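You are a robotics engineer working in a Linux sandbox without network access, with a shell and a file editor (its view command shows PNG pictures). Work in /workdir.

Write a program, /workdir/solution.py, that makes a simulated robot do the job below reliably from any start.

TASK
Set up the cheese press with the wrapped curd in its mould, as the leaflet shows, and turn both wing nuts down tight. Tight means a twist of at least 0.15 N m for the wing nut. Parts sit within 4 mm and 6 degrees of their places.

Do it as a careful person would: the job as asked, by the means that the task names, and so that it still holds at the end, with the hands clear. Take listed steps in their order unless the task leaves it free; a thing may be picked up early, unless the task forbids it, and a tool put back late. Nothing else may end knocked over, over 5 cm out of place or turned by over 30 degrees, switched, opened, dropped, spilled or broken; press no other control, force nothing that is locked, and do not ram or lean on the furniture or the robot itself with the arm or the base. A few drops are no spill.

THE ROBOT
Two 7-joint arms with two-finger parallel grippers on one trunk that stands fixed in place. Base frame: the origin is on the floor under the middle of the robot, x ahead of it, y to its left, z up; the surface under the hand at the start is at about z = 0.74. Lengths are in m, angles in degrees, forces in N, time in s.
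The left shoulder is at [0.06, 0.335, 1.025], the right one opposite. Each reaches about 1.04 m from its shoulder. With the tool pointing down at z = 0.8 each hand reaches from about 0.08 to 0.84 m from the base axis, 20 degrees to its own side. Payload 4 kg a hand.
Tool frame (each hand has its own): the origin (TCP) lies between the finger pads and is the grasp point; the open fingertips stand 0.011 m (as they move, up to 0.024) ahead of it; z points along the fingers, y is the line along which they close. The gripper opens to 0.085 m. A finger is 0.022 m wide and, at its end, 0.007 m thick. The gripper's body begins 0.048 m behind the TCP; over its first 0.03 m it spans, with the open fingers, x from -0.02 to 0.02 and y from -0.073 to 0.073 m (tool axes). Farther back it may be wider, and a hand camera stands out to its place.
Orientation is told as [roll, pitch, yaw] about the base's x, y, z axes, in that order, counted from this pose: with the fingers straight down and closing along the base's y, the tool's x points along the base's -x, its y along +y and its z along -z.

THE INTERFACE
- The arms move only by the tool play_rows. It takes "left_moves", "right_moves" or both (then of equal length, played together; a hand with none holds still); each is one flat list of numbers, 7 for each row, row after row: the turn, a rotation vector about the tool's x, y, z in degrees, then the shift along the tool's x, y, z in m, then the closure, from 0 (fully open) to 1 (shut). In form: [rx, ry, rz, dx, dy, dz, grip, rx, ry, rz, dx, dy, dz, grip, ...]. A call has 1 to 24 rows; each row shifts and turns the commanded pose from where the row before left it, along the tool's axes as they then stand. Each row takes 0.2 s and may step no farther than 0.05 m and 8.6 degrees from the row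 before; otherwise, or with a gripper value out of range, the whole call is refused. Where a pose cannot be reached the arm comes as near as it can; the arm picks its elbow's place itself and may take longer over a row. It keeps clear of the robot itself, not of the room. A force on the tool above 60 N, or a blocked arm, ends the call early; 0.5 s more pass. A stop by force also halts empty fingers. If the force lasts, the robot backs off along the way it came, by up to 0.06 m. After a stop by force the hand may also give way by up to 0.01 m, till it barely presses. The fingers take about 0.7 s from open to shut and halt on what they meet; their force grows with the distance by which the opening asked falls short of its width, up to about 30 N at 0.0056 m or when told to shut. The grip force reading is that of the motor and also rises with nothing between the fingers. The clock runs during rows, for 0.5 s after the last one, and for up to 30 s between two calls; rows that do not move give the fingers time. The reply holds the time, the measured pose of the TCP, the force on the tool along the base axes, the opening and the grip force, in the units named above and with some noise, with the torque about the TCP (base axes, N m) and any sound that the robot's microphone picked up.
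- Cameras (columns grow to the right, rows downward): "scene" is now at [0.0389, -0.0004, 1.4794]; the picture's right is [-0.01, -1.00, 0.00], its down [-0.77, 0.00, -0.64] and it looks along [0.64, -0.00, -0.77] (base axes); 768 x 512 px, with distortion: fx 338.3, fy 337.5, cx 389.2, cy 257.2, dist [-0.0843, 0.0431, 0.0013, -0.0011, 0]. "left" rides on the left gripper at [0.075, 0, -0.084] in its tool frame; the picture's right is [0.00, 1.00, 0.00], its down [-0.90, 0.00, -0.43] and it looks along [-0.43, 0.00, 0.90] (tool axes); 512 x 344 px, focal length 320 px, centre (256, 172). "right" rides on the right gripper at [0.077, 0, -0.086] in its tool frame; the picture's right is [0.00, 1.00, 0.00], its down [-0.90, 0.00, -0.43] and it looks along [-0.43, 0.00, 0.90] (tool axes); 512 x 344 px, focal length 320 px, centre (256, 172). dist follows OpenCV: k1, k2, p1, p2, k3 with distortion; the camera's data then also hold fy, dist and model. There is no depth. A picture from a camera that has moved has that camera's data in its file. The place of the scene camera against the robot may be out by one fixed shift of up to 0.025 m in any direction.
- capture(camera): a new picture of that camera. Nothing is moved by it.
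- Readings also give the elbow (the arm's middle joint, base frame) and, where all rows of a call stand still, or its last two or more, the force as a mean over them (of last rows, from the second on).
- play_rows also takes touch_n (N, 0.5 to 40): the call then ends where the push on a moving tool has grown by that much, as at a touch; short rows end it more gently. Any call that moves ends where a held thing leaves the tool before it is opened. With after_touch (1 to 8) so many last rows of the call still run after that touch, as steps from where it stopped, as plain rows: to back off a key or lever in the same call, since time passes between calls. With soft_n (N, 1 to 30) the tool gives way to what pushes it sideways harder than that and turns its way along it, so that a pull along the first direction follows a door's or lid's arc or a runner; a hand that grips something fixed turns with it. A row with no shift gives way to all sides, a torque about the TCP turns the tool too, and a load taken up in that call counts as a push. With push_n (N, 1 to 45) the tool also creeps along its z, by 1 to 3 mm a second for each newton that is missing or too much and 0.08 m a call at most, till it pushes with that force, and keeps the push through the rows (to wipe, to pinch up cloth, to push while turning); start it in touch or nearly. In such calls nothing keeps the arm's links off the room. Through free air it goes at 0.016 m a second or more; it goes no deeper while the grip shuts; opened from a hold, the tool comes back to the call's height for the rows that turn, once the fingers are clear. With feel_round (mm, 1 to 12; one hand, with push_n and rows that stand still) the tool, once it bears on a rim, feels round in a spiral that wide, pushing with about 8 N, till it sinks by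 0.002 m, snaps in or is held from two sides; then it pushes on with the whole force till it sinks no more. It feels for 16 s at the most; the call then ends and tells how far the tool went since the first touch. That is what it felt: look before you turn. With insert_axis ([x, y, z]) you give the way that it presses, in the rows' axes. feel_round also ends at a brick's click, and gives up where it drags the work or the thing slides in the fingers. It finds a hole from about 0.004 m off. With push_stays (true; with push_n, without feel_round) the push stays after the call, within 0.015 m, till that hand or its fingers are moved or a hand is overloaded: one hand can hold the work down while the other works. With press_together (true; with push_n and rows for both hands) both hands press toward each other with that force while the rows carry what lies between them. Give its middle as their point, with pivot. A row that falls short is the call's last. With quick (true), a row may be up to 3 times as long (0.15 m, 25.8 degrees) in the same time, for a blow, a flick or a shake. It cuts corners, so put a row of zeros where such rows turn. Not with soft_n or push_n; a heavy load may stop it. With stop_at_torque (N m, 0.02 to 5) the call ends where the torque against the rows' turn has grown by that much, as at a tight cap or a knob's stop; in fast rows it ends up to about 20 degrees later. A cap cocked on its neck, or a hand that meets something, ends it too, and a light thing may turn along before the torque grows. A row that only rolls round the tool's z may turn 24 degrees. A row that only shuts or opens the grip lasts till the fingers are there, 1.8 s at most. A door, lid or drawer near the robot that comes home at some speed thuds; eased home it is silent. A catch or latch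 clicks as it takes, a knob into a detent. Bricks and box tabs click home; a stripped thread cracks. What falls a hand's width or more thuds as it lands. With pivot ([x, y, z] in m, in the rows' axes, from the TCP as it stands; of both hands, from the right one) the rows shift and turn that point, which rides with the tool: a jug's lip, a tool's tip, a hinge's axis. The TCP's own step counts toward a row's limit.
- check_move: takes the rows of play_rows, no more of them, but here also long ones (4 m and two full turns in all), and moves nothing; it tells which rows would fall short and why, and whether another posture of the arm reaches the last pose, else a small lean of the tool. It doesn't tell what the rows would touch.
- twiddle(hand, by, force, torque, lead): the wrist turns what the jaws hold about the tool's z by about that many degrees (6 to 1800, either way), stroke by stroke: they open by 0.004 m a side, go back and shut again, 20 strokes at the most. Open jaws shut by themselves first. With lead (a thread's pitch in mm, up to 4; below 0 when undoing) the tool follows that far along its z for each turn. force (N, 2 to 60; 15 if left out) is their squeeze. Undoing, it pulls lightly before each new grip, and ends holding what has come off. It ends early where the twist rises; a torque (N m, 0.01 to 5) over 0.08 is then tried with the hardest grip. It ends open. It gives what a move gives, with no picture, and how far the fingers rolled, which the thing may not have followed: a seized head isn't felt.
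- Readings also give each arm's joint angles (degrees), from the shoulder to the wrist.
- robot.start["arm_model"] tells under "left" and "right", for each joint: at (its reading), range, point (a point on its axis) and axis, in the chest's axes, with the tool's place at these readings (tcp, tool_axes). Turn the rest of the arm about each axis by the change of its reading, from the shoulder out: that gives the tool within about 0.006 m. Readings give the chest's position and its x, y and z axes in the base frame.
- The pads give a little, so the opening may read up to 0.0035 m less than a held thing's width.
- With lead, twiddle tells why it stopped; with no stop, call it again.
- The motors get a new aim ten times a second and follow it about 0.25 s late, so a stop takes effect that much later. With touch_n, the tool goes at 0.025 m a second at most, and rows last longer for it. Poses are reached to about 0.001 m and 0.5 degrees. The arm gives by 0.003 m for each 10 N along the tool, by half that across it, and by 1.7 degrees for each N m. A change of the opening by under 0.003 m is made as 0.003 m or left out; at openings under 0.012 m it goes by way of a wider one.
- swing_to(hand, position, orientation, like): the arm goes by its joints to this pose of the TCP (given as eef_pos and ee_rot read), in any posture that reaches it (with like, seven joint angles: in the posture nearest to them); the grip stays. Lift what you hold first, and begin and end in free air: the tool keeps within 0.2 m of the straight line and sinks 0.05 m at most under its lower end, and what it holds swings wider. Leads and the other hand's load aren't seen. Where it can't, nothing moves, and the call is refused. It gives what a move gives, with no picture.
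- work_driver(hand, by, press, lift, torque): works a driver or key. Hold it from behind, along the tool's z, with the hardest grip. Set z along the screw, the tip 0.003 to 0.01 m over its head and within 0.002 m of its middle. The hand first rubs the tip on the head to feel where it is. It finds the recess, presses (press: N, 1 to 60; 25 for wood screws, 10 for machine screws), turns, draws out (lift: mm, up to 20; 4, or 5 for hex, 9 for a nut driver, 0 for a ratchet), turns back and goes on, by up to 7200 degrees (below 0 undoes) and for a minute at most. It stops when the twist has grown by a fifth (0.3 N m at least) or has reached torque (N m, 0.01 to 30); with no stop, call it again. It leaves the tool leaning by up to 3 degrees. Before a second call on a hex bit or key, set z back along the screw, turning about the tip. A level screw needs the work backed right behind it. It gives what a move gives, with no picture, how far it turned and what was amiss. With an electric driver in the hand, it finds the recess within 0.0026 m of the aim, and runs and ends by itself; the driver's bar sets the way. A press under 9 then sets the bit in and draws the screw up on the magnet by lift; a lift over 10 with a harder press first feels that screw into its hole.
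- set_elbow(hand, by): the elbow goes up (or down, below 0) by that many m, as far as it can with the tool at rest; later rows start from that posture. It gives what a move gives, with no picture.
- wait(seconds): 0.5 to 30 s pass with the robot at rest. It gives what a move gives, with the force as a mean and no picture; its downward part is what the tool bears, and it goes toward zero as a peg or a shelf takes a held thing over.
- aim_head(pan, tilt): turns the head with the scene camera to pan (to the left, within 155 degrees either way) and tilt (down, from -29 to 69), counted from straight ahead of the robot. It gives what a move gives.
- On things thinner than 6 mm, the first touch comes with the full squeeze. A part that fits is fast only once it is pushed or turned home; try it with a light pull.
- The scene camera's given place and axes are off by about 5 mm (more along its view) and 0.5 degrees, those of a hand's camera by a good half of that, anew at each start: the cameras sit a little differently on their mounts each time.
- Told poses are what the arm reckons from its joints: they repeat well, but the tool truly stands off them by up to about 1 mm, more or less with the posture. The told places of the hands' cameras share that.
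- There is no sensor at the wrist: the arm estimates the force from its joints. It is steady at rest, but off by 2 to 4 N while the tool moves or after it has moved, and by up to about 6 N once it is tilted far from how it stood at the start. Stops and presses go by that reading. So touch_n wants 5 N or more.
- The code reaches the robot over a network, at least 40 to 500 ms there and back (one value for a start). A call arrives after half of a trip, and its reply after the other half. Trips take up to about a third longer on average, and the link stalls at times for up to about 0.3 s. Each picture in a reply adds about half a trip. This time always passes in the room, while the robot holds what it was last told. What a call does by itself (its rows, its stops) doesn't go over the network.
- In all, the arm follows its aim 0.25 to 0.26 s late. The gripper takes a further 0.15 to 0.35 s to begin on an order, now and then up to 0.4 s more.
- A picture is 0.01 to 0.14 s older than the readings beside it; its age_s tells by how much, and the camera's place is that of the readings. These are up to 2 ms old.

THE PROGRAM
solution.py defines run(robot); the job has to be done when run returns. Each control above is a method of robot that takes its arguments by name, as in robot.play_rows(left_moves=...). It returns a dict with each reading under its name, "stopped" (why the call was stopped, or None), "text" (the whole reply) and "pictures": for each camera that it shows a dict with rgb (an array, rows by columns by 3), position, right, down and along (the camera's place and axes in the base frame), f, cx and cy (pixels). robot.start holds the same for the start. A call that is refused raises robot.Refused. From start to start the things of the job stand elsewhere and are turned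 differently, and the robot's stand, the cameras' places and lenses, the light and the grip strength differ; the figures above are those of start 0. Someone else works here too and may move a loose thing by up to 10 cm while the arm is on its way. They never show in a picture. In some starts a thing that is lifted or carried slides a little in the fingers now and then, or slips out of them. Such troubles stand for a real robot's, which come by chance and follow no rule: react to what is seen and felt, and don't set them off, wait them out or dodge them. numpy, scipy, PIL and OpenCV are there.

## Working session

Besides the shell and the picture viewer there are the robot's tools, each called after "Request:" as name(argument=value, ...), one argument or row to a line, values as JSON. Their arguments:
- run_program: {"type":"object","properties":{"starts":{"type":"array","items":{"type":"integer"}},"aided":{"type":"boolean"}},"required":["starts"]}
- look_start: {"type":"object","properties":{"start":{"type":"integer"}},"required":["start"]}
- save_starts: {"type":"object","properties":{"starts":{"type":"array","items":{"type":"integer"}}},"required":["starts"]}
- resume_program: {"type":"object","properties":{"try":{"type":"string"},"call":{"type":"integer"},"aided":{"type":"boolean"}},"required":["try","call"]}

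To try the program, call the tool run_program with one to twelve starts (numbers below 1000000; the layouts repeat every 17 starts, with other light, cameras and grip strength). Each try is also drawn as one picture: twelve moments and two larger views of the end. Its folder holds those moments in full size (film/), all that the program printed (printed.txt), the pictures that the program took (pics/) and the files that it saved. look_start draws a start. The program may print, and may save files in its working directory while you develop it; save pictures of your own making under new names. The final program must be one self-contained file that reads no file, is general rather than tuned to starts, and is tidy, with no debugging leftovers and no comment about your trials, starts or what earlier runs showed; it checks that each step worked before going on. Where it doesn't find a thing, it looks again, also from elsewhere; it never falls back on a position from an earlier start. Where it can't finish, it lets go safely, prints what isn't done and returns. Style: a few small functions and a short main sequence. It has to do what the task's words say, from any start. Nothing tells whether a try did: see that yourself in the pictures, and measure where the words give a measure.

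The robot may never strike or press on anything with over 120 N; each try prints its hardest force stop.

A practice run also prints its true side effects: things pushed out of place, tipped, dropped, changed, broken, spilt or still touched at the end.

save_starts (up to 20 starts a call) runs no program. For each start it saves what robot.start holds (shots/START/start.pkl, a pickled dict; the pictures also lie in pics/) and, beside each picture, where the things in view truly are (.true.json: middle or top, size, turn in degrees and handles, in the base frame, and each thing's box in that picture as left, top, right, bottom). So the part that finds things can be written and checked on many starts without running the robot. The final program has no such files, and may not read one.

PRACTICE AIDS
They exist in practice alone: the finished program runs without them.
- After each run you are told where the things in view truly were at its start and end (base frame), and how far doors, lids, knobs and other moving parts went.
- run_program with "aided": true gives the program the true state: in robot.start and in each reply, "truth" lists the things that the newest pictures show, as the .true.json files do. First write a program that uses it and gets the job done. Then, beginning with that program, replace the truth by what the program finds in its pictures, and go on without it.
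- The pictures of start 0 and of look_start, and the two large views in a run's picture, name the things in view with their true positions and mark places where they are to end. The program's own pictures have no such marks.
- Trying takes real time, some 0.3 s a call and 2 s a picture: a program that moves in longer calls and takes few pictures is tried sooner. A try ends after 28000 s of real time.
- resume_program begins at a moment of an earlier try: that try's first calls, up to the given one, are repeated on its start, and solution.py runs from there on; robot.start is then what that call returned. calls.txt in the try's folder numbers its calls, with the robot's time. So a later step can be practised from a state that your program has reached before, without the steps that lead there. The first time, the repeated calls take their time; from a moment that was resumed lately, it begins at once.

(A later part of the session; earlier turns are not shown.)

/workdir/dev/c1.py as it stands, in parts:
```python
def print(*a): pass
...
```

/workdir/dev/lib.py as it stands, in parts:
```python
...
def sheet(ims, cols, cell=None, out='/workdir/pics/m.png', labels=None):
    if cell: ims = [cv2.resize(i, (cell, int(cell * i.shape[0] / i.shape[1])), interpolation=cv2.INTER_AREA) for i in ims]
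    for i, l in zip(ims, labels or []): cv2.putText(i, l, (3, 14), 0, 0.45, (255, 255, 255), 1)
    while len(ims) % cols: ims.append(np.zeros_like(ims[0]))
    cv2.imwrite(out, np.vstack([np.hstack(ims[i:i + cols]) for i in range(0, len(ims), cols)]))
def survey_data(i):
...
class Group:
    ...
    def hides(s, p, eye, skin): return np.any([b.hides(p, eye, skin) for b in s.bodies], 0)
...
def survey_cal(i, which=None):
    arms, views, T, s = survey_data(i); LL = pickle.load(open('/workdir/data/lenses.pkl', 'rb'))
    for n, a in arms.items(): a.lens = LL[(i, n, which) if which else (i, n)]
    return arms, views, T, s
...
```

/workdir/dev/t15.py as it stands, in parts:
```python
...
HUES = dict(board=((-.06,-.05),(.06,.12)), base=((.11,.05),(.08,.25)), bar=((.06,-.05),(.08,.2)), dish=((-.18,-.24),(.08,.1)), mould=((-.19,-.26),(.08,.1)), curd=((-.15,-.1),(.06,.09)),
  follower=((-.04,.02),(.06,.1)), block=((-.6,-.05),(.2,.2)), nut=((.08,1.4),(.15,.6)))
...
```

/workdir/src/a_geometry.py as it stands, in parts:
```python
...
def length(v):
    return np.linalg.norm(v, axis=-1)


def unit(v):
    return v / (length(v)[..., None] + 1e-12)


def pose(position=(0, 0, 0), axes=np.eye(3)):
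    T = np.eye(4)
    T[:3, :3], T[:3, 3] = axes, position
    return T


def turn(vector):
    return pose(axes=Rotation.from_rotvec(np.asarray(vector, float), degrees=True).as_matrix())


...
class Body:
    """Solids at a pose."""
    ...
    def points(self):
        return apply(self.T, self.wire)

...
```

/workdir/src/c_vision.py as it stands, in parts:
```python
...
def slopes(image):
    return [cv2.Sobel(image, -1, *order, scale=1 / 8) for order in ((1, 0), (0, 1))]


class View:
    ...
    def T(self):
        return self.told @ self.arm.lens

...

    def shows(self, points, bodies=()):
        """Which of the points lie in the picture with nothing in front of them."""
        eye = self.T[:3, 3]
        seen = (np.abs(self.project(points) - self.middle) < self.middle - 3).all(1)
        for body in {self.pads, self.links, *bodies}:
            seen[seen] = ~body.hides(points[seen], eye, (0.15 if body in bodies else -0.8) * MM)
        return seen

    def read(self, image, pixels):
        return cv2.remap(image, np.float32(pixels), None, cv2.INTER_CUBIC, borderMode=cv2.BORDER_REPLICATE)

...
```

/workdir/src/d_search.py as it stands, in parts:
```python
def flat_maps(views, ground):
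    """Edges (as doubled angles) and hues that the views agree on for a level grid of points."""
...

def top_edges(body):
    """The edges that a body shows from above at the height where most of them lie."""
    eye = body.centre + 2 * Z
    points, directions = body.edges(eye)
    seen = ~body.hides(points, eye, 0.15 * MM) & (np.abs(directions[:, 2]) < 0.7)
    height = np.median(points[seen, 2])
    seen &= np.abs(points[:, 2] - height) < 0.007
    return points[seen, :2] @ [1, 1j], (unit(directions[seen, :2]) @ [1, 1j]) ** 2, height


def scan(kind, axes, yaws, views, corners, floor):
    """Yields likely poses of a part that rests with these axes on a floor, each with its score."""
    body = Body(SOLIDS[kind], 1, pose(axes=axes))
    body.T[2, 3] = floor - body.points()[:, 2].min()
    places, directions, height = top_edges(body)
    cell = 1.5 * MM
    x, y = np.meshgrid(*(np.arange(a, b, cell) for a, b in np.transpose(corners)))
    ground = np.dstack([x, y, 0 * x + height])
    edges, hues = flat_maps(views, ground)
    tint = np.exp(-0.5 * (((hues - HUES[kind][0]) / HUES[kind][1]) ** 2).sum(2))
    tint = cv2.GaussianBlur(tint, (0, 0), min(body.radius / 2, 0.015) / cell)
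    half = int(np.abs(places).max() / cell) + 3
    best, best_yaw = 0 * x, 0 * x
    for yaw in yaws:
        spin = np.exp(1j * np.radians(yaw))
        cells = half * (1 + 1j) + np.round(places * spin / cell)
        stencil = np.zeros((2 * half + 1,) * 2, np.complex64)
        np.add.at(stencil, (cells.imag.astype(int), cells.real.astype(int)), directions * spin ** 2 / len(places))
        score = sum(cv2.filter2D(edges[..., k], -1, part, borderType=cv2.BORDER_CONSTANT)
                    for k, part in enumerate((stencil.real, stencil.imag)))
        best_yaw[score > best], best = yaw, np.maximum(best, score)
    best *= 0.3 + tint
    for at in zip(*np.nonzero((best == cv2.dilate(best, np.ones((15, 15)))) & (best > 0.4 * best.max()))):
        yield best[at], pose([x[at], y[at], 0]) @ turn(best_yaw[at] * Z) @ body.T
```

```bash
cd /workdir; python - <<'E'
s=open('src/d_search.py').read()
old=s[:s.index("def top_edges")]
new='''def flat_maps(views, x, y, z):
    """Edges (as doubled angles) and hues that the views agree on for a level grid of points."""
    total = np.zeros((len(y), len(x), 5), np.float32)
    corners = np.float32(list(itertools.product((0, len(x) - 1), (0, len(y) - 1))))
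    for view in views:
        eye = view.T[:3, 3]
        pixels = view.middle + [(a, b) for a in (-50, 50) for b in (-50, 50)]
        cells = (view.ground(pixels, z)[:, :2] - (x[0], y[0])) / (x[1] - x[0])
        warp = cv2.getPerspectiveTransform(np.float32(pixels), np.float32(cells))
        image, hue = (cv2.warpPerspective(layer, warp, (len(x), len(y))) for layer in (view.image, view.hue))
        slant = np.float32(((x - eye[0]) ** 2 + (y[:, None] - eye[1]) ** 2) / (eye[2] - z) ** 2)
        weight = cv2.erode(np.float32(image[..., 0] > 1), np.ones((5, 5))) / (1 + slant) ** 2
        dx, dy = slopes(image)
        xx, yy, xy = (np.einsum('ijk,ijk->ij', a, b) for a, b in ((dx, dx), (dy, dy), (dx, dy)))
        scale = weight / (xx + yy + (2.5 * view.faint * image[..., 0]) ** 2 + 1e-6)
        total += cv2.merge([(yy - xx) * scale, -2 * xy * scale, hue[..., 0] * weight, hue[..., 1] * weight, weight])
    total /= total[..., 4:] + 0.01
    return total[..., :2], total[..., 2:4]


'''
s=s.replace(old,new).replace("    corners = np.float32(list(itertools.product((0, len(x) - 1), (0, len(y) - 1))))\n","")
s=s.replace("""    x, y = np.meshgrid(*(np.arange(a, b, cell) for a, b in np.transpose(corners)))
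    ground = np.dstack([x, y, 0 * x + height])
    edges, hues = flat_maps(views, ground)
""","""    x, y = (np.arange(a, b, cell) for a, b in np.transpose(corners))
    edges, hues = flat_maps(views, x, y, height)
""").replace("best, best_yaw = 0 * x, 0 * x","best, best_yaw = 0 * tint, 0 * tint").replace("best *= 0.3 + tint","best *= 0.08 + tint").replace("x[at], y[at]","x[at[1]], y[at[0]]")
open('src/d_search.py','w').write(s)
s=open('src/c_vision.py').read()
s=s.replace("    def shows(self",'''    def ground(self, pixels, z):
        """Where the pixels' rays meet a level."""
        rays = np.c_[(pixels - self.middle) / self.f, np.ones(len(pixels))] @ self.T[:3, :3].T
        return self.T[:3, 3] + rays * (z - self.T[2, 3]) / rays[:, 2:]

    def shows(self''')
open('src/c_vision.py','w').write(s)
E
export OMP_NUM_THREADS=1; (python dev/t15.py 0 1 2 3 4 5 6 7 > /tmp/a & python dev/t15.py 8 9 10 11 12 13 14 15 16 > /tmp/b; wait); cat /tmp/a /tmp/b
```

```text
0 board 0.00|0.26! base 0.62|0.36 bar 0.53|0.27 dish 0.53|0.00 mould 0.16|0.20! curd 0.42|0.14 follower 0.39|0.17 block 0.48|0.00 nut 0.12/0.18|0.11 20
1 board 0.00|0.29! base 0.49|0.36 bar 0.46|0.28 dish 0.67|0.00 mould 0.15|0.22! curd 0.33|0.15 follower 0.30|0.21 block 0.45|0.00 nut 0.10/0.12|0.11! 17
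2 board 0.46|0.26 base 0.51|0.23 bar 0.48|0.38 dish 0.67|0.00 mould 0.15|0.22! curd 0.30|0.14 follower 0.14|0.17! block 0.12|0.12! nut 0.20/0.00|0.15! 18
3 board 0.00|0.34! base 0.70|0.41 bar 0.49|0.38 dish 0.79|0.00 mould 0.19|0.24! curd 0.52|0.00 follower 0.23|0.19 block 0.32|0.00 nut 0.10/0.17|0.13! 19
4 board 0.00|0.35! base 0.65|0.39 bar 0.45|0.27 dish 0.79|0.00 mould 0.16|0.21! curd 0.29|0.14 follower 0.25|0.23 block 0.47|0.00 nut 0.18/0.27|0.13 19
5 board 0.00|0.23! base 0.60|0.39 bar 0.48|0.27 dish 0.77|0.00 mould 0.18|0.22! curd 0.31|0.17 follower 0.14|0.18! block 0.45|0.00 nut 0.13/0.14|0.15! 20
6 board 0.00|0.26! base 0.67|0.38 bar 0.54|0.32 dish 0.66|0.00 mould 0.18|0.21! curd 0.38|0.13 follower 0.45|0.17 block 0.44|0.14 nut 0.13/0.20|0.12 20
7 board 0.00|0.33! base 0.48|0.42 bar 0.46|0.32 dish 0.60|0.00 mould 0.17|0.17! curd 0.44|0.14 follower 0.40|0.20 block 0.18|0.10 nut 0.18/0.17|0.12 20
8 board 0.11|0.27! base 0.52|0.22 bar 0.40|0.24 dish 0.62|0.00 mould 0.19|0.19! curd 0.33|0.12 follower 0.40|0.17 block 0.45|0.00 nut 0.10/0.22|0.13! 19
9 board 0.13|0.31! base 0.66|0.43 bar 0.56|0.29 dish 0.65|0.00 mould 0.17|0.21! curd 0.49|0.00 follower 0.40|0.18 block 0.16|0.16! nut 0.13/0.18|0.10 18
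10 board 0.00|0.25! base 0.58|0.35 bar 0.47|0.29 dish 0.73|0.00 mould 0.41|0.21 curd 0.16|0.15 follower 0.38|0.18 block 0.26|0.10 nut 0.21/0.16|0.12 18
11 board 0.00|0.29! base 0.66|0.37 bar 0.52|0.30 dish 0.76|0.00 mould 0.47|0.25 curd 0.27|0.16 follower 0.41|0.16 block 0.42|0.00 nut 0.11/0.19|0.12! 19
12 board 0.39|0.32 base 0.59|0.29 bar 0.50|0.33 dish 0.78|0.00 mould 0.17|0.25! curd 0.49|0.00 follower 0.22|0.18 block 0.45|0.00 nut 0.09/0.17|0.13! 20
13 board 0.00|0.30! base 0.64|0.35 bar 0.54|0.37 dish 0.68|0.00 mould 0.20|0.26! curd 0.39|0.32 follower 0.42|0.20 block 0.51|0.00 nut 0.11/0.11|0.15! 19
14 board 0.00|0.32! base 0.45|0.36 bar 0.51|0.25 dish 0.73|0.00 mould 0.19|0.23! curd 0.38|0.13 follower 0.22|0.21 block 0.21|0.10 nut 0.12/0.23|0.13! 20
15 board 0.16|0.26! base 0.61|0.27 bar 0.52|0.26 dish 0.80|0.00 mould 0.28|0.22 curd 0.43|0.00 follower 0.27|0.18 block 0.41|0.00 nut 0.09/0.15|0.11! 19
16 board 0.00|0.29! base 0.71|0.40 bar 0.55|0.29 dish 0.79|0.00 mould 0.46|0.22 curd 0.34|0.16 follower 0.42|0.17 block 0.18|0.13 nut 0.16/0.23|0.13 21
```

```bash
cd /workdir; python - <<'E'
exec(open('/workdir/dev/lib.py').read())
ims=[]
for i in (1, 13):
    arms, views, T, _ = survey_cal(i,'pad')
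    print([t for t in T if t['kind']=='board'])
    x,y=np.arange(.2,.9,.0015),np.arange(-.6,.6,.0015)
    e,h=flat_maps(views,x,y,0.749)
    f=lambda im: np.clip(im,0,255).astype(np.uint8).transpose(1,0,2)[::-1,::-1].copy()
    ims.append(f(np.dstack([e[...,0]*127+128,e[...,1]*127+128,0*e[...,0]+128])))
    ims.append(f(np.dstack([h[...,0]*0+100,h[...,1]*120+60,h[...,0]*500+100])))
sheet(ims,2)
print([length(np.array(t['size'])[:2]-[.62,.26]) for i in range(17) for t in survey_data(i)[2] if t['kind']=='board'])
E
```

```text
[{'name': 'cheese press parts board', 'centre': [0.615, 0.102, 0.749], 'size': [0.62, 0.26, 0.019], 'yaw': -89.0, 'tilt': 0, 'foot_top_z': [0.74, 0.759], 'kind': 'board'}]
[{'name': 'cheese press parts board', 'centre': [0.669, 0.114, 0.749], 'size': [0.62, 0.26, 0.019], 'yaw': -91.0, 'tilt': 0, 'foot_top_z': [0.74, 0.759], 'kind': 'board'}]
[np.float64(0.0), np.float64(0.0), np.float64(0.0), np.float64(0.0), np.float64(0.0), np.float64(0.0), np.float64(0.0), np.float64(0.0), np.float64(0.0), np.float64(0.0), np.float64(0.0), np.float64(0.0), np.float64(0.0), np.float64(0.0), np.float64(0.0), np.float64(0.0), np.float64(0.0)]
```

View /workdir/pics/m.png

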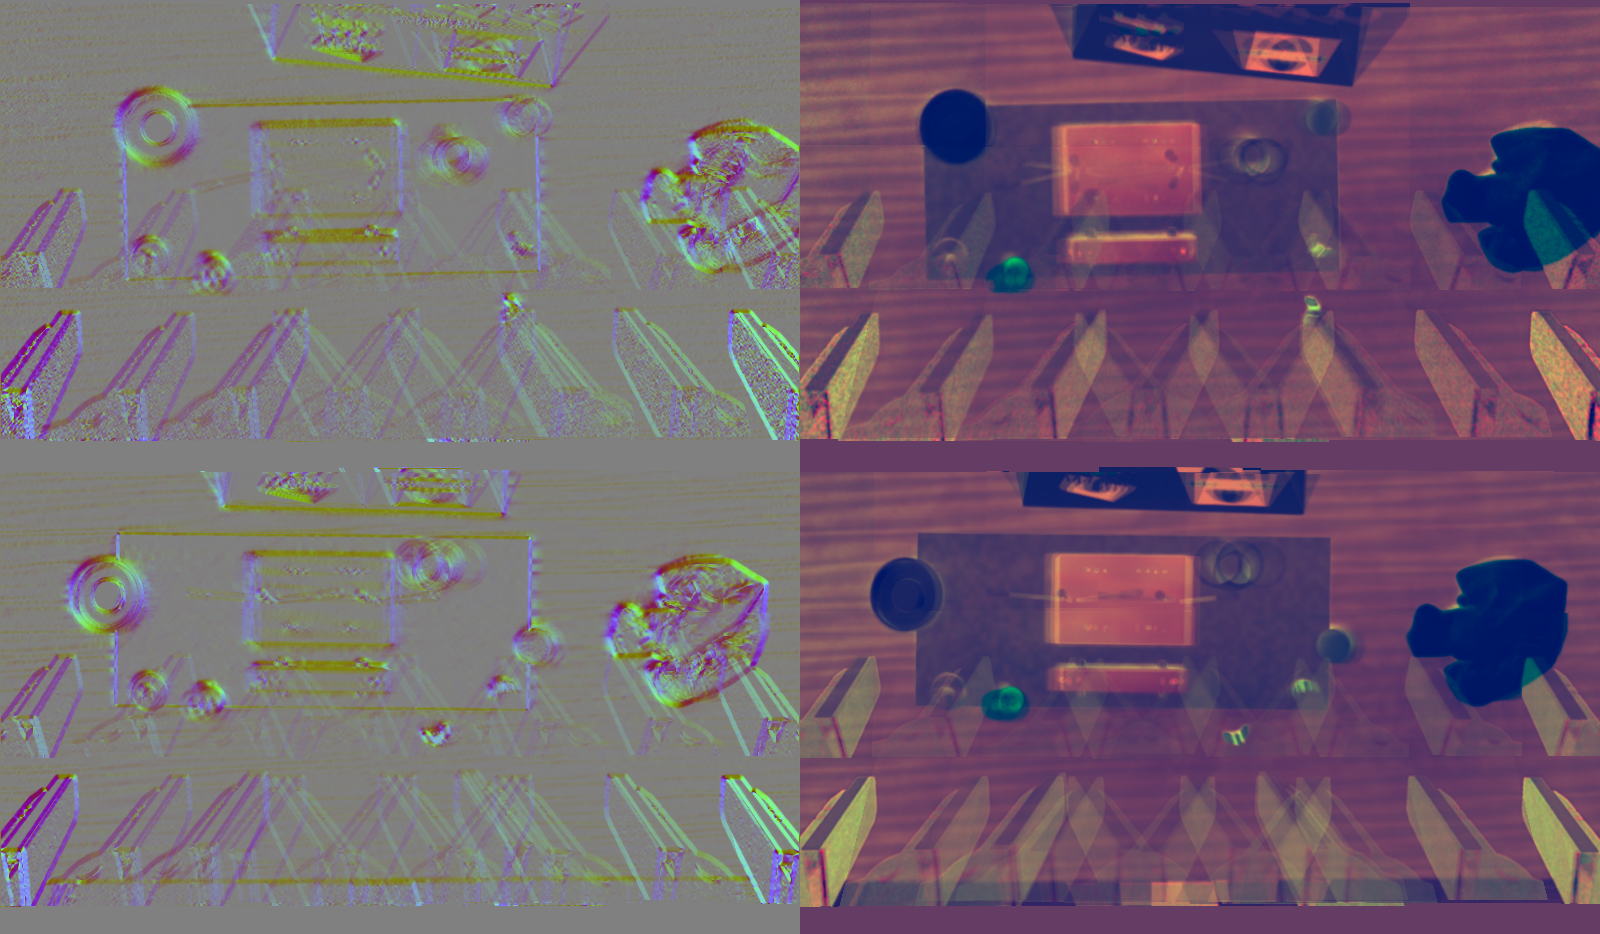

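```bash
cd /workdir; cat > src/d_search.py <<'E'
def flat_maps(views, x, y, z):
    """Edges (as doubled angles) and hues that the views agree on for a level grid of points."""
    total = np.zeros((len(y), len(x), 5), np.float32)
    for view in views:
        pixels = view.middle + [(a, b) for a in (-50, 50) for b in (-50, 50)]
        cells = (view.ground(pixels, z)[:, :2] - (x[0], y[0])) / (x[1] - x[0])
        warp = cv2.getPerspectiveTransform(np.float32(pixels), np.float32(cells))
        image, hue, weight = (cv2.warpPerspective(layer, warp, (len(x), len(y)))
                              for layer in (view.image, view.hue, view.steepness()))
        dx, dy = slopes(image)
        xx, yy, xy = (np.einsum('ijk,ijk->ij', a, b) for a, b in ((dx, dx), (dy, dy), (dx, dy)))
        scale = weight / (xx + yy + (2.5 * view.faint * image[..., 0]) ** 2 + 1e-6)
        total += cv2.merge([(yy - xx) * scale, -2 * xy * scale, hue[..., 0] * weight, hue[..., 1] * weight, weight])
    total /= total[..., 4:] + 0.01
    return total[..., :2], total[..., 2:4]


def top_edges(body):
    """The edges that a body shows from above at the height where most of them lie, as complex numbers."""
    eye = body.centre + 2 * Z
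    points, directions = body.edges(eye)
    seen = ~body.hides(points, eye, 0.15 * MM) & (np.abs(directions[:, 2]) < 0.7)
    height = np.sort(points[seen, 2])[seen.sum() // 2]
    seen &= np.abs(points[:, 2] - height) < 0.007
    return points[seen, :2] @ [1, 1j], unit(directions[seen, :2]) @ [1, 1j], height


def scan(kind, axes, yaws, views, corners, floor):
    """Yields likely poses of a part that rests with these axes on a floor, each with its score."""
    body = Body(SOLIDS[kind], 1, pose(axes=axes))
    body.T[2, 3] = floor - body.points()[:, 2].min()
    places, directions, height = top_edges(body)
    cell = 1.5 * MM
    x, y = (np.arange(a, b, cell) for a, b in np.transpose(corners))
    edges, hues = flat_maps(views, x, y, height)
    tint = np.exp(-0.5 * (((hues - HUES[kind][0]) / HUES[kind][1]) ** 2).sum(2), dtype=np.float32)
    half = int(np.abs(places).max() / cell) + 2
    best, best_yaw = 0 * tint, 0 * tint
    for yaw in yaws:
        spin = np.exp(1j * np.radians(yaw))
        cells = half + np.int32(np.rint(np.c_[(places * spin).real, (places * spin).imag] / cell))
        outline = np.zeros((2 * half + 1,) * 2, np.complex64)
        np.add.at(outline, (cells[:, 1], cells[:, 0]), (directions * spin) ** 2 / len(places))
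        face = cv2.fillConvexPoly(np.zeros(outline.shape), cv2.convexHull(cells), 1)
        along, diagonal, share = (cv2.filter2D(layer, -1, stencil, borderType=cv2.BORDER_CONSTANT) for layer, stencil in (
            (edges[..., 0], outline.real), (edges[..., 1], outline.imag), (tint, face / face.sum())))
        score = (along + diagonal) * (0.05 + share)
        best_yaw[score > best], best = yaw, np.maximum(best, score)
    for i, j in zip(*np.nonzero((best == cv2.dilate(best, np.ones((15, 15)))) & (best > 0.2 * best.max()))):
        yield best[i, j], pose([x[j], y[i], 0]) @ turn(best_yaw[i, j] * Z) @ body.T


E
python - <<'E'
s=open('src/c_vision.py').read()
s=s.replace("    def shows(self",'''    def steepness(self):
        """How steeply each pixel looks down: zero on the fingers and along the border."""
        rows, columns = self.level.shape
        pixels = np.mgrid[2:columns:4, 2:rows:4].T.reshape(-1, 2)
        points = self.ground(pixels, self.T[2, 3] - 0.3)
        weight = self.shows(points) * unit(self.T[:3, 3] - points)[:, 2] ** 4
        return cv2.resize(cv2.erode(np.float32(weight).reshape(rows // 4, -1), np.ones((3, 3))), (columns, rows))

    def shows(self''')
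open('src/c_vision.py','w').write(s)
E
export OMP_NUM_THREADS=1; (python dev/t15.py 0 1 2 3 4 5 6 7 > /tmp/a & python dev/t15.py 8 9 10 11 12 13 14 15 16 > /tmp/b; wait); cat /tmp/a /tmp/b
```

```text
0 board 0.37|0.23 base 0.59|0.28 bar 0.70|0.27 dish 0.54|0.00 mould 0.26|0.20 curd 0.50|0.16 follower 0.51|0.17 block 0.69|0.00 nut 0.18/0.23|0.09 31
1 board 0.33|0.21 base 0.48|0.27 bar 0.64|0.29 dish 0.62|0.00 mould 0.23|0.21 curd 0.37|0.15 follower 0.40|0.17 block 0.71|0.00 nut 0.24/0.18|0.08 28
2 board 0.37|0.24 base 0.42|0.18 bar 0.74|0.21 dish 0.62|0.00 mould 0.24|0.21 curd 0.34|0.12 follower 0.35|0.17 block 0.67|0.00 nut 0.29/0.13|0.09 28
3 board 0.37|0.25 base 0.60|0.30 bar 0.75|0.34 dish 0.72|0.00 mould 0.29|0.23 curd 0.61|0.15 follower 0.30|0.19 block 0.71|0.00 nut 0.13/0.17|0.11 28
4 board 0.38|0.28 base 0.57|0.31 bar 0.61|0.28 dish 0.73|0.00 mould 0.25|0.21 curd 0.55|0.13 follower 0.55|0.21 block 0.69|0.00 nut 0.23/0.44|0.00 28
5 board 0.28|0.17 base 0.56|0.29 bar 0.69|0.30 dish 0.71|0.00 mould 0.28|0.22 curd 0.32|0.16 follower 0.39|0.17 block 0.71|0.00 nut 0.22/0.24|0.09 29
6 board 0.32|0.19 base 0.61|0.30 bar 0.72|0.33 dish 0.58|0.00 mould 0.28|0.20 curd 0.42|0.14 follower 0.53|0.17 block 0.71|0.00 nut 0.18/0.21|0.10 28
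7 board 0.37|0.24 base 0.42|0.34 bar 0.66|0.25 dish 0.56|0.00 mould 0.28|0.17 curd 0.50|0.14 follower 0.42|0.18 block 0.22|0.08 nut 0.25/0.30|0.09 27
8 board 0.31|0.21 base 0.52|0.21 bar 0.61|0.24 dish 0.56|0.00 mould 0.29|0.16 curd 0.44|0.15 follower 0.45|0.16 block 0.69|0.00 nut 0.19/0.31|0.11 30
9 board 0.41|0.31 base 0.60|0.30 bar 0.74|0.34 dish 0.59|0.00 mould 0.29|0.20 curd 0.56|0.13 follower 0.43|0.17 block 0.18|0.10 nut 0.21/0.28|0.11 28
10 board 0.32|0.19 base 0.53|0.29 bar 0.72|0.26 dish 0.68|0.00 mould 0.41|0.21 curd 0.34|0.15 follower 0.42|0.18 block 0.72|0.00 nut 0.28/0.24|0.09 28
11 board 0.31|0.18 base 0.55|0.28 bar 0.69|0.28 dish 0.67|0.00 mould 0.43|0.25 curd 0.57|0.16 follower 0.48|0.15 block 0.67|0.10 nut 0.21/0.26|0.08 28
12 board 0.34|0.24 base 0.55|0.22 bar 0.69|0.35 dish 0.71|0.00 mould 0.26|0.25 curd 0.55|0.16 follower 0.30|0.17 block 0.66|0.12 nut 0.23/0.27|0.08 28
13 board 0.29|0.22 base 0.52|0.28 bar 0.67|0.40 dish 0.56|0.00 mould 0.31|0.27 curd 0.49|0.31 follower 0.53|0.19 block 0.70|0.10 nut 0.14/0.14|0.06 29
14 board 0.39|0.28 base 0.38|0.27 bar 0.66|0.26 dish 0.64|0.00 mould 0.30|0.22 curd 0.41|0.11 follower 0.21|0.21 block 0.26|0.10 nut 0.19/0.38|0.08 28
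15 board 0.29|0.18 base 0.55|0.22 bar 0.65|0.27 dish 0.73|0.00 mould 0.36|0.22 curd 0.50|0.14 follower 0.39|0.17 block 0.70|0.00 nut 0.15/0.20|0.07 28
16 board 0.34|0.21 base 0.62|0.29 bar 0.70|0.28 dish 0.70|0.00 mould 0.45|0.23 curd 0.37|0.16 follower 0.53|0.17 block 0.67|0.15 nut 0.21/0.36|0.06 29
```

```bash
cd /workdir
cat dev/e4.py | cut -c1-220; cat dev/e5.py | cut -c1-220; grep -v TRUE runs/007_start0/printed.txt | cut -c1-210 | head -30
```

```text
def run(robot):
    L, Rr = Arm(robot, 'left'), Arm(robot, 'right')
    T = robot.capture(camera='scene')
    c = lambda n, i=0: np.array(truth(T, n)[i]['centre'])
    b = c('cheese press base'); by = truth(T, 'cheese press base')[0]['yaw'] + 90
    def place(A, xy, z_from, z_to, R, tag, high=0.99):
        A.go([A.p[0], A.p[1], high]); 
        A.go([xy[0], xy[1], high], R); A.snap()
        A.to([xy[0], xy[1], z_from], R); A.show(tag + ' over'); A.snap()
        r = A.go([xy[0], xy[1], z_to], touch_n=6); A.show(tag + ' down'); A.snap()
    d = c('drip dish'); R = tool(by + 90); yv = np.array([-np.cos(np.radians(by)), -np.sin(np.radians(by)), 0])
    g = d + 0.0525 * yv
    L.go([g[0], g[1], 0.95], R, grip=0.75); L.to([g[0], g[1], 0.84]); L.snap(); L.go([g[0], g[1], 0.7545 + 0.0244], touch_n=6); L.show('dish at')
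    L.jaw(0); L.show('dish grip'); L.snap()
    g2 = b + 0.0525 * yv
    place(L, g2, 0.815, 0.78, R, 'dish', 0.96)
    L.jaw(0.02); L.go(L.p + 0.06 * up); L.snap(); L.go([L.p[0], L.p[1], 0.97]); L.go([0.4, 0.35, 1.0], tool(45), grip=0)
    trs(robot, 'drip dish')
    m = c('cheese mould'); R = tool(by - 45)
    Rr.go([m[0], m[1], 0.96], R); Rr.to([m[0], m[1], 0.87]); Rr.snap(); Rr.to([m[0], m[1], 0.815 - 0.025 + tip(0.059)])
    Rr.jaw(0.055); Rr.show('mould grip'); Rr.snap()
    place(Rr, b, 0.865, 0.81, R, 'mould')
    Rr.jaw(0.07); Rr.go([b[0], b[1], 0.90]); Rr.snap(); Rr.go([b[0], b[1], 0.98])
    trs(robot, 'cheese mould')
    m = c('wrapped curd')
    Rr.go([m[0], m[1], 0.97], R, grip=0); Rr.to([m[0], m[1], 0.84]); Rr.snap(); Rr.to([m[0], m[1], 0.789 - 0.012 + tip(0.049)])
    for w in (0.0545, 0.051, 0.0478):
        Rr.jaw(w); Rr.show('curd grip %.4f' % w)
    Rr.snap()
    place(Rr, b, 0.895, 0.84, R, 'curd')
    Rr.jaw(0.06); print(Rr.last['text'][-300:]); Rr.go([b[0], b[1], 0.90]); Rr.snap(); Rr.go([b[0], b[1], 0.98]); Rr.go([0.4, -0.35, 1.0], grip=0)
    trs(robot, 'wrapped curd')
    m = c('wooden follower'); R = tool(by + 45)
    L.go([m[0], m[1], 0.96], R, grip=0.5); L.to([m[0], m[1], 0.85]); L.snap(); L.to([m[0], m[1], 0.789 - 0.016 + tip(0.014)])
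    L.jaw(0.0); L.show('follower grip'); L.snap()
    place(L, b, 0.895, 0.84, R, 'follower')
    L.jaw(0.03); L.go([b[0], b[1], 0.91]); L.snap(); L.go([b[0], b[1], 0.98])
    trs(robot, 'wooden follower')
    m = c('push block')
    L.go([m[0], m[1], 0.96], R, grip=0.2); L.to([m[0], m[1], 0.85]); L.snap(); L.to([m[0], m[1], 0.783 - 0.018 + tip(0.04)])
    L.jaw(0.035); L.show('block grip'); L.snap()
    place(L, b, 0.905, 0.84, R, 'block')
    L.jaw(0.05); L.go([b[0], b[1], 0.93]); L.snap(); L.go([b[0], b[1], 0.98])
    trs(robot, 'push block')
    t = trs(robot, 'pressing bar'); m = np.array(t['centre']); R = tool(t['yaw'] + 180); g = m + 0.015 * R[:, 0]
    L.go([g[0], g[1], 0.96], R, grip=0.4); L.to([g[0], g[1], 0.85]); L.snap(); L.to([g[0], g[1], 0.761 + tip(0.032)])
    L.jaw(0.0); L.show('bar grip'); L.snap()
    t = trs(robot, 'cheese press base'); R = tool(t['yaw'] + 180); g = np.array(t['centre']) + 0.015 * R[:, 0]
    place(L, g, 0.94, 0.87, R, 'bar', 0.96)
def run(robot):
    L, Rr = Arm(robot, 'left'), Arm(robot, 'right')
    T = robot.capture(camera='scene')
    c = lambda n, i=0: np.array(truth(T, n)[i]['centre'])
    b = c('cheese press base'); by = truth(T, 'cheese press base')[0]['yaw'] + 90
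    def place(A, xy, z_from, z_to, R, tag, high=0.99):
        A.go([A.p[0], A.p[1], high]); 
        A.go([xy[0], xy[1], high], R); A.snap()
        A.to([xy[0], xy[1], z_from], R, tol=.0007); A.show(tag + ' over'); A.snap()
        r = A.go([xy[0], xy[1], z_to], touch_n=6); A.show(tag + ' down'); A.snap()
    m = c('wrapped curd'); R = tool(by - 45)
    Rr.go([m[0], m[1], 0.97], R, grip=0)
    R2 = tool(-60, -40); Rr.go(view_pose(m, 0.17, R2) + 0.01 * up, R2); Rr.snap(); Rr.go([m[0], m[1], 0.86], R)
    Rr.to([m[0], m[1], 0.789 - 0.017 + tip(0.049)])
    for w in (0.0485, 0.0475, 0.0465, 0.0455):
        Rr.jaw(0.054); Rr.jaw(w); Rr.show('curd grip %.4f' % w)
        if Rr.last['right_gripper_force'] > 3: break
    Rr.snap()
    Rr.go(Rr.p + 0.03 * up); trs(robot, 'wrapped curd'); Rr.show('lifted')
    place(Rr, b, 0.895, 0.84, R, 'curd'); trs(robot, 'wrapped curd')
    Rr.jaw(0.056); Rr.show('open'); print([l for l in Rr.last['text'].split('\n') if 'sound' in l or 'heard' in l]); Rr.go([b[0], b[1], 0.90]); Rr.snap(); Rr.go([b[0], b[1], 0.98]); Rr.go([0.4, -0.35, 1.0], grip=0)
    trs(robot, 'wrapped curd')
    m = c('wooden follower'); R = tool(by + 45)
    L.go([m[0], m[1], 0.96], R, grip=0.5); L.to([m[0], m[1], 0.85], tol=.001); L.to([m[0], m[1], 0.789 - 0.016 + tip(0.014)])
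    L.jaw(0.0); L.show('follower grip'); L.snap()
    place(L, b, 0.895, 0.85, R, 'follower')
    L.jaw(0.024); L.go([b[0], b[1], 0.91]); L.snap(); L.go([b[0], b[1], 0.98])
    trs(robot, 'wooden follower')
    m = c('push block')
    L.go([m[0], m[1], 0.96], R, grip=0.2); L.to([m[0], m[1], 0.85], tol=.001); L.to([m[0], m[1], 0.783 - 0.018 + tip(0.04)])
    L.jaw(0.035); L.show('block grip'); L.snap()
    place(L, b, 0.905, 0.85, R, 'block')
    L.jaw(0.05); L.go([b[0], b[1], 0.93]); L.snap(); L.go([b[0], b[1], 0.98])
    trs(robot, 'push block')
    t = trs(robot, 'pressing bar'); m = np.array(t['centre']); R = tool(t['yaw'] + 180); g = m + 0.015 * R[:, 0]
    L.go([g[0], g[1], 0.96], R, grip=0.4); L.to([g[0], g[1], 0.761 + tip(0.032)])
    L.jaw(0.0); L.show('bar grip'); L.snap()
    t = trs(robot, 'cheese press base'); R = tool(t['yaw'] + 180); g = np.array(t['centre']) + 0.015 * R[:, 0]
    place(L, g, 0.94, 0.87, R, 'bar', 0.96)
    L.jaw(0.045); L.go(L.p + 0.07 * up); L.snap(); trs(robot, 'pressing bar'); L.go([0.4, 0.35, 1.0], grip=0)
    for n in ('drip dish', 'cheese mould', 'wrapped curd', 'wooden follower', 'push block'):
        try: trs(robot, n)
        except IndexError: print(n, 'unseen')
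curd grip 0.0485 right p [ 0.4946 -0.312   0.7931] err [-0.4  0.  -0.2] rot [ -0.1   0.1 -43.4] F [-0.1 -0.7  1.1] T [ 0.09 -0.18 -0.01] w 0.0485 gf 0.1 q [-28.3  48.4 -48.3 106.3  48.1  48.5  91.6] stop None t
curd grip 0.0475 right p [ 0.4945 -0.312   0.7932] err [-0.5  0.  -0.1] rot [ -0.1   0.1 -43.4] F [-0.2 -0.7  1.1] T [ 0.1  -0.17 -0.01] w 0.0477 gf 1.3 q [-28.3  48.4 -48.3 106.3  48.1  48.5  91.6] stop None t
curd grip 0.0465 right p [ 0.4949 -0.3119  0.7934] err [-0.1  0.1  0.1] rot [ -0.1   0.1 -43.4] F [-0.4 -1.2  3.5] T [ 0.14 -0.22 -0.03] w 0.0459 gf 2.8 q [-28.3  48.4 -48.3 106.3  48.1  48.6  91.7] stop None t
curd grip 0.0455 right p [ 0.4947 -0.312   0.7931] err [-0.3  0.  -0.2] rot [ -0.1   0.1 -43.4] F [ 0.  -1.   2.6] T [ 0.12 -0.15  0.02] w 0.0451 gf 2.8 q [-28.2  48.4 -48.3 106.3  48.2  48.5  91.6] stop None t
lifted right p [ 0.4952 -0.3115  0.8227] err [ 0.2  0.5 -0.6] rot [ -0.1   0.1 -43.4] F [ 1.2 -0.1 -0.8] T [ 0.09  0.16 -0.19] w 0.0448 gf 1.8 q [-29.8  45.7 -51.  105.   44.8  52.   94.1] stop None t 177.3
curd over right p [0.3478 0.0023 0.8954] err [-0.2  0.3  0.4] rot [  0.3  -0.3 -42.9] F [ 0.2 -1.3 -1. ] T [ 0.3  -0.22  0.01] w 0.0448 gf 1.9 q [ 15.7  38.  -52.9  99.9  35.1  59.9  56. ] stop None t 186.6
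curd down right p [0.3475 0.0026 0.8577] err [0. 0. 0.] rot [  0.2  -0.3 -42.8] F [ 0.5 -0.7 -0.1] T [-0.09 -0.12 -0.19] w 0.0451 gf 2.1 q [ 17.6  41.  -49.8 102.5  38.3  54.8  53.4] stop stopped in row 2 (righ
open right p [0.3478 0.0025 0.8576] err [ 0.3 -0.1 -0.1] rot [  0.2  -0.3 -42.9] F [ 0.5 -1.   0.6] T [-0.07 -0.13 -0.18] w 0.0555 gf 0.1 q [ 17.6  41.  -49.8 102.6  38.3  54.7  53.3] stop None t 191.7
[]
follower grip left p [0.4677 0.2294 0.7981] err [-0.3 -1.6  0.6] rot [-0.2  0.3 46.9] F [ 0.2 -0.1  1.3] T [ 0.19 -0.13 -0.06] w 0.0159 gf 29.3 q [-12.3  42.3 -38.5 109.5  38.3  41.7  84.5] stop None t 208.8
follower over left p [0.3483 0.0017 0.8945] err [ 0.3 -0.3 -0.5] rot [ 0.  0. 47.] F [-1.  -0.4  2.1] T [ 0.13 -0.27 -0.16] w 0.0159 gf 30.0 q [ 18.5  35.2 -46.  100.4  29.6  57.2  57.2] stop None t 216.3
follower down left p [0.3483 0.0021 0.8645] err [0. 0. 0.] rot [ 0.  0. 47.] F [ 0.1 -0.3  1.9] T [ 0.21 -0.08 -0.16] w 0.0159 gf 30.3 q [ 19.9  37.6 -43.9 102.7  32.   52.9  55.1] stop stopped in row 2 (left h
block grip left p [0.4733 0.1048 0.7872] err [ 0.3 -0.2 -0.4] rot [ 0.4  0.  47. ] F [-1.3 -0.2 -0.1] T [ 0.19 -0.24 -0.12] w 0.0392 gf 17.5 q [  5.2  47.9 -37.8  99.3  38.6  47.   71.6] stop None t 235.0
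block over left p [0.3483 0.0025 0.9049] err [ 0.3  0.5 -0.1] rot [-0.1  0.  47. ] F [ 1.  -1.9 -0.5] T [ 0.38  0.11 -0.01] w 0.0392 gf 17.3 q [ 18.1  34.1 -46.3  99.8  28.4  58.4  58.2] stop None t 241.0
block down left p [0.3484 0.0032 0.8679] err [0. 0. 0.] rot [-0.1  0.  47. ] F [ 0.  -0.5  1.6] T [ 0.2  -0.09 -0.02] w 0.0392 gf 17.2 q [ 19.8  37.  -43.7 102.7  31.4  53.   55.7] stop stopped in row 2 (left h
bar grip left p [ 0.5232 -0.0424  0.7848] err [-0.1 -0.5  0.3] rot [-0.4 -0.2 94.9] F [0.5 0.5 0.5] T [-0.07  0.02 -0.13] w 0.0318 gf 29.7 q [ 25.6  56.8 -27.6  71.4  27.7  58.1  28.2] stop None t 257.3
bar over left p [ 0.3489 -0.0128  0.9401] err [0.4 0.2 0.1] rot [ 0.1 -0.1 92.2] F [-1.1 -0.9 -0.9] T [ 0.07 -0.2  -0.03] w 0.0318 gf 29.8 q [ 25.8  29.6 -36.1  94.2  19.1  62.7  20.6] stop None t 264.3
bar down left p [ 0.3488 -0.0127  0.8898] err [0. 0. 0.] rot [ 0.1  0.3 92.2] F [ 0.2 -1.1  1.2] T [ 0.23 -0.04 -0.04] w 0.0318 gf 29.7 q [ 26.9  33.2 -34.   99.   21.7  54.4  18.4] stop stopped in row 2 (left 
```

```bash
cd /workdir; cat dev/e3.py | cut -c1-220 | head -24; cat dev/e11.py | cut -c1-220
```

```text
def run(robot):
    np.set_printoptions(precision=4, suppress=True, linewidth=200)
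    L, Rr = Arm(robot, 'left'), Arm(robot, 'right')
    T = robot.start
    c = lambda n, i=0: np.array(truth(T, n)[i]['centre'])
    b = c('cheese press base'); by = truth(T, 'cheese press base')[0]['yaw'] + 90
    u = rotv([0, 0, by])[:, 1]
    L.go([0.4, 0.4, 1.0]); L.show('a')
    for k in range(2):
        L.take(robot.wait(seconds=0.7)); L.show('wait')
    for d in ([.001, 0, 0], [.001, 0, 0], [-.001, 0, 0], [0, .0005, 0], [0, .0005, 0], [0, -.001, 0], [0, 0, -.001]):
        L.go(L.p + d); L.show(str(d))
    print(robot.check_move(left_moves=[0, 0, 0, -0.3, 0, 0, 0, 0, 0, 0, -0.3, 0, 0, 0])['text'])
    print({k: v for k, v in robot.check_move(left_moves=[0, 0, -90, -0.1, 0, 0, 0]).items() if k != 'truth'})
    rod = b - 0.076 * u
    R = tool(by)
    Rr.go([rod[0], rod[1], 0.96], R, grip=0.6); Rr.snap()
    Rr.go([rod[0], rod[1], 0.895], hold=1); Rr.show('at rod'); Rr.snap()
    Rr.jaw(0); Rr.show('grip')
    Rr.go(Rr.p + [0, 0, 0.05], step=0.01, hold=2); Rr.show('lift'); print(tr(robot, 'cheese press base')); Rr.snap()
    Rr.go([0.35, -0.076, Rr.p[2]], tool(0), step=0.02, hold=2); Rr.show('carry'); print(tr(robot, 'cheese press base'))
    Rr.go([0.35, -0.076, 0.88], touch_n=9); Rr.show('down'); print(tr(robot, 'cheese press base'))
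    Rr.jaw(0.04); Rr.go(Rr.p + [0, 0, 0.09]); print(tr(robot, 'cheese press base'))
    Rr.go([0.4, -0.4, 1.0], grip=0)
def near(robot, p, say=False):
    ts = truth(robot.capture(camera='right'), 'wing nut') or truth(robot.capture(camera='scene'), 'wing nut')
    t = min(ts, key=lambda t: np.linalg.norm(np.array(t['centre']) - p))
    if say: print('   TRUE nut', t['centre'], t['yaw'], t['tilt'], t['foot_top_z'])
    return t
def extra(A):
    x = [l for l in A.last['text'].split('\n') if not any(k in l for k in ('_eef', '_ee_', '_contact', '_torque:', '_gripper', '_joint', '_elbow', 'chest', 'head pan', 'clock', 'allow', 'mean force'))]
    if x: print('      ', x)
def brief(A, tag, t=None): print(tag, 'z', A.mp[2], 'yaw', round(to_rpy(A.mR)[2], 1), 'F', A.force, 'T', A.torque, 'w', A.width, 'q3,7', A.q[2], A.q[6], '' if t is None else (t['centre'], t['yaw'], t['foot_top_z'])); ext
def run(robot):
    L, A = Arm(robot, 'left'), Arm(robot, 'right')
    A.go(A.mp + 0.06 * up)
    n = np.array([0.492, -0.177, 0.758]); yaw = 42
    a = np.radians(yaw - 90); z = np.array([np.cos(a), np.sin(a), 0])
    R = tool(yaw + 90); g = n + z * 0.010
    A.fly([g[0], g[1], 0.96], R, grip=1 - 0.052 / 0.085)
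    A.to([g[0], g[1], 0.7497 + tip(0.040)], tol=0.0003); A.show('at')
    A.jaw(0.03); A.show('grip'); A.snap()
    A.go(A.p + 0.08 * up)
    spot = np.array([0.58, -0.12, 0.85])
    A.fly(spot, tool(-90)); A.go(spot, rotv([75, 0, 0]) @ tool(-90))
    A.go([spot[0], spot[1], 0.80]); A.go([spot[0], spot[1], 0.765], touch_n=5); A.show('down')
    A.jaw(0.056); A.go(A.p + 0.09 * up - 0.02 * A.R[:, 2]); A.go(A.p, tool(-90)); t = near(robot, spot, True)
    n = np.array(t['centre']); R = tool(t['yaw'] % 180 - 180)
    A.fly([n[0], n[1], 0.83], R, grip=1 - 0.03 / 0.085)
    A.to([n[0], n[1], 0.754 + tip(0.018)], R); A.snap(); A.jaw(0); A.show('grip')
    A.go([n[0], n[1], 0.96]); A.snap()
    rod = np.array([0.3455, 0.0795, 0.904]); R = tool(-30)
    A.fly([rod[0], rod[1], 0.96], R); A.to([rod[0], rod[1], 0.942], R, tol=0.0003); A.show('over'); near(robot, rod, True)
    A.go([rod[0], rod[1], 0.92], touch_n=5); A.show('touch'); near(robot, rod, True)
    for k in range(2):
        A.play([[0, 0, 18, 0, 0, 0, 1]] * 5, push_n=5); brief(A, 'turn', near(robot, rod))
    for s in range(14):
        A.jaw(0.052); t = near(robot, rod); zt = t['foot_top_z'][0]
        if zt < 0.8835: break
        yaw = (t['yaw'] + 120) % 180 - 120
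        p = np.array([t['centre'][0], t['centre'][1], zt + 0.029])
        A.go(p); A.play([[0, 0, -(yaw - to_rpy(A.mR)[2]) % 360 / 8 - 45, 0, 0, 0, A.grip]] * 8 if 0 else [[0, 0, -22.5, 0, 0, 0, A.grip]] * 8)
        A.to(p); A.jaw(0)
        A.play([[0, 0, 22.5, 0, 0, 0.00125 / 16, 1]] * 8); brief(A, 'stroke', near(robot, rod))
    trs(robot, 'pressing bar'); trs(robot, 'cheese press base')
```

```bash
cd /workdir; grep -n -i -A6 "fall short\|would\|reach" runs/005_start0/printed.txt | cut -c1-700 | head -20; grep -i "twiddle\|rolled\|stopped" runs/017_start0/printed.txt | cut -c1-600 | head; sed -n 1,40p dev/e13.py | cut -c1-200
```

```text
11:left hand would fall short: row 2 (row 2: joint 7 at its end (1 is at the shoulder); short by 0.276 m and 0.0 degrees; no clear posture reaches the last pose from here)
12:{'stopped': None, 'text': 'every row is in reach', 'every row is in reach': '', 'pictures': {}}
13-at rod right p [ 0.6365 -0.094   0.8942] err [ 0.5 -0.1 -0.8] rot [0. 0. 3.] F [-0.1 -1.8  0.6] T [0.2  0.02 0.  ] w 0.0337 gf 0.0 q [  2.6  60.2 -55.5  55.7  46.1  82.8 137.1] stop None t 16.3
14-grip right p [ 0.6367 -0.0959  0.8946] err [ 0.7 -2.  -0.4] rot [-0.1  0.   2.9] F [-0.5 -3.8  1.1] T [-0.01 -0.05  0.05] w 0.0078 gf 30.1 q [  2.5  60.1 -55.4  55.7  46.1  82.9 137.1] stop None t 18.1
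15-lift right p [ 0.6362 -0.0942  0.944 ] err [ 0.2 -0.3 -1. ] rot [0.1 0.1 2.9] F [ 0.3  0.  -6.5] T [-0.7  -0.1  -0.08] w 0.0078 gf 30.6 q [  3.9  57.5 -55.9  50.2  44.2  88.9 139.5] stop None t 20.5
16-{'name': 'cheese press base', 'centre': [0.633, -0.016, 0.879], 'size': [0.21, 0.13, 0.164], 'yaw': -87.0, 'tilt': 1, 'foot_top_z': [0.796, 0.963]}
17-carry right p [ 0.3507 -0.0762  0.9449] err [ 0.7 -0.2 -0.1] rot [ 0.   0.1 -0.1] F [ 0.1 -0.9 -7.4] T [-0.54 -0.24  0.  ] w 0.0078 gf 30.2 q [ -4.   32.5 -67.  104.9  32.9  65.2 105.4] stop None t 25.3
18-{'name': 'cheese press base', 'centre': [0.348, 0.002, 0.88], 'size': [0.21, 0.13, 0.164], 'yaw': -88.0, 'tilt': 1, 'foot_top_z': [0.796, 0.964]}
twiddle yaw -83.9 lag 24 F [ 0.1 -0.7  1.1] Tz -0.05 w 0.0281 [0.378, 0.085, 0.893] 0.882 {'base': ([0.362, 0.008, 0.822], -101.0, 0), 'bar': ([0.362, 0.008, 0.873], -101.0, 0)}
       ['fingers rolled: 22.0', 'strokes: 2', 'stopped: the twist at the wrist rose to the torque asked for']
fingers rolled: 22.0
stopped: the twist at the wrist rose to the torque asked for
def see(robot, p):
    T = robot.capture(camera='right')['truth']
    ts = [t for t in T if t['name'] == 'wing nut']
    t = min(ts, key=lambda t: np.linalg.norm(np.array(t['centre']) - p))
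    o = {k['name'].split()[-1]: (k['centre'], k['yaw'], k['tilt']) for k in T if k['name'] in ('cheese press base', 'pressing bar', 'push block')}
    return t, o
def extra(A):
    x = [l for l in A.last['text'].split('\n') if not any(k in l for k in ('_eef', '_ee_', '_contact', '_torque:', '_gripper', '_joint', '_elbow', 'chest', 'head pan', 'clock', 'allow', 'mean force'))
    if x: print('      ', x)
def brief(A, tag, to):
    t, o = to; y = to_rpy(A.mR)[2]
    print(tag, 'yaw', round(y, 1), 'lag', round((t['yaw'] - y + 90) % 180 - 90), 'F', A.force, 'Tz', A.torque[2], 'w', A.width, t['centre'], t['foot_top_z'][0], o); extra(A)

def twist(A, n=8):
    T = []
    for i in range(n): A.take(A.robot.wait(seconds=0.5)); T.append(A.torque[2])
    print('     Tz', np.array(T), 'mean %.3f' % np.mean(T))
def run(robot):
    L, A = Arm(robot, 'left'), Arm(robot, 'right'); A.grip = 1.0
    rod = np.array([0.347, -0.071, 0.9105])
    twist(A)
    for k in range(6):
        A.play([[0, 0, 5, 0, 0, 0, 1]] * 2); brief(A, 'turn', see(robot, rod)); twist(A)
    A.jaw(0.052); twist(A)
    A.fly(A.mp, tool(-95)); twist(A); A.jaw(0); brief(A, 'shut', see(robot, rod)); twist(A)
    for k in range(9):
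        A.play([[0, 0, 5, 0, 0, 0, 1]] * 2); t = see(robot, rod); brief(A, 'turn', t); twist(A)
        if abs(t[1]['base'][1] + 88) > 3: break
    A.jaw(0.052); twist(A)
    rod = np.array([0.341, 0.085, 0.9105])
    A.to(A.mp * [1, 1, 0] + 0.96 * up); A.fly(rod + 0.05 * up, tool(-120))
    t, o = see(robot, rod); yaw = (t['yaw'] + 125) % 180 - 125
    rod[:2] = t['centre'][:2]
    A.fly(rod + 0.05 * up, tool(yaw)); A.to(rod, tool(yaw)); twist(A)
    A.take(robot.twiddle(hand='right', by=120, force=30, lead=1.25, torque=0.2)); brief(A, 'twiddle', see(robot, rod)); print(A.last['text'])
```

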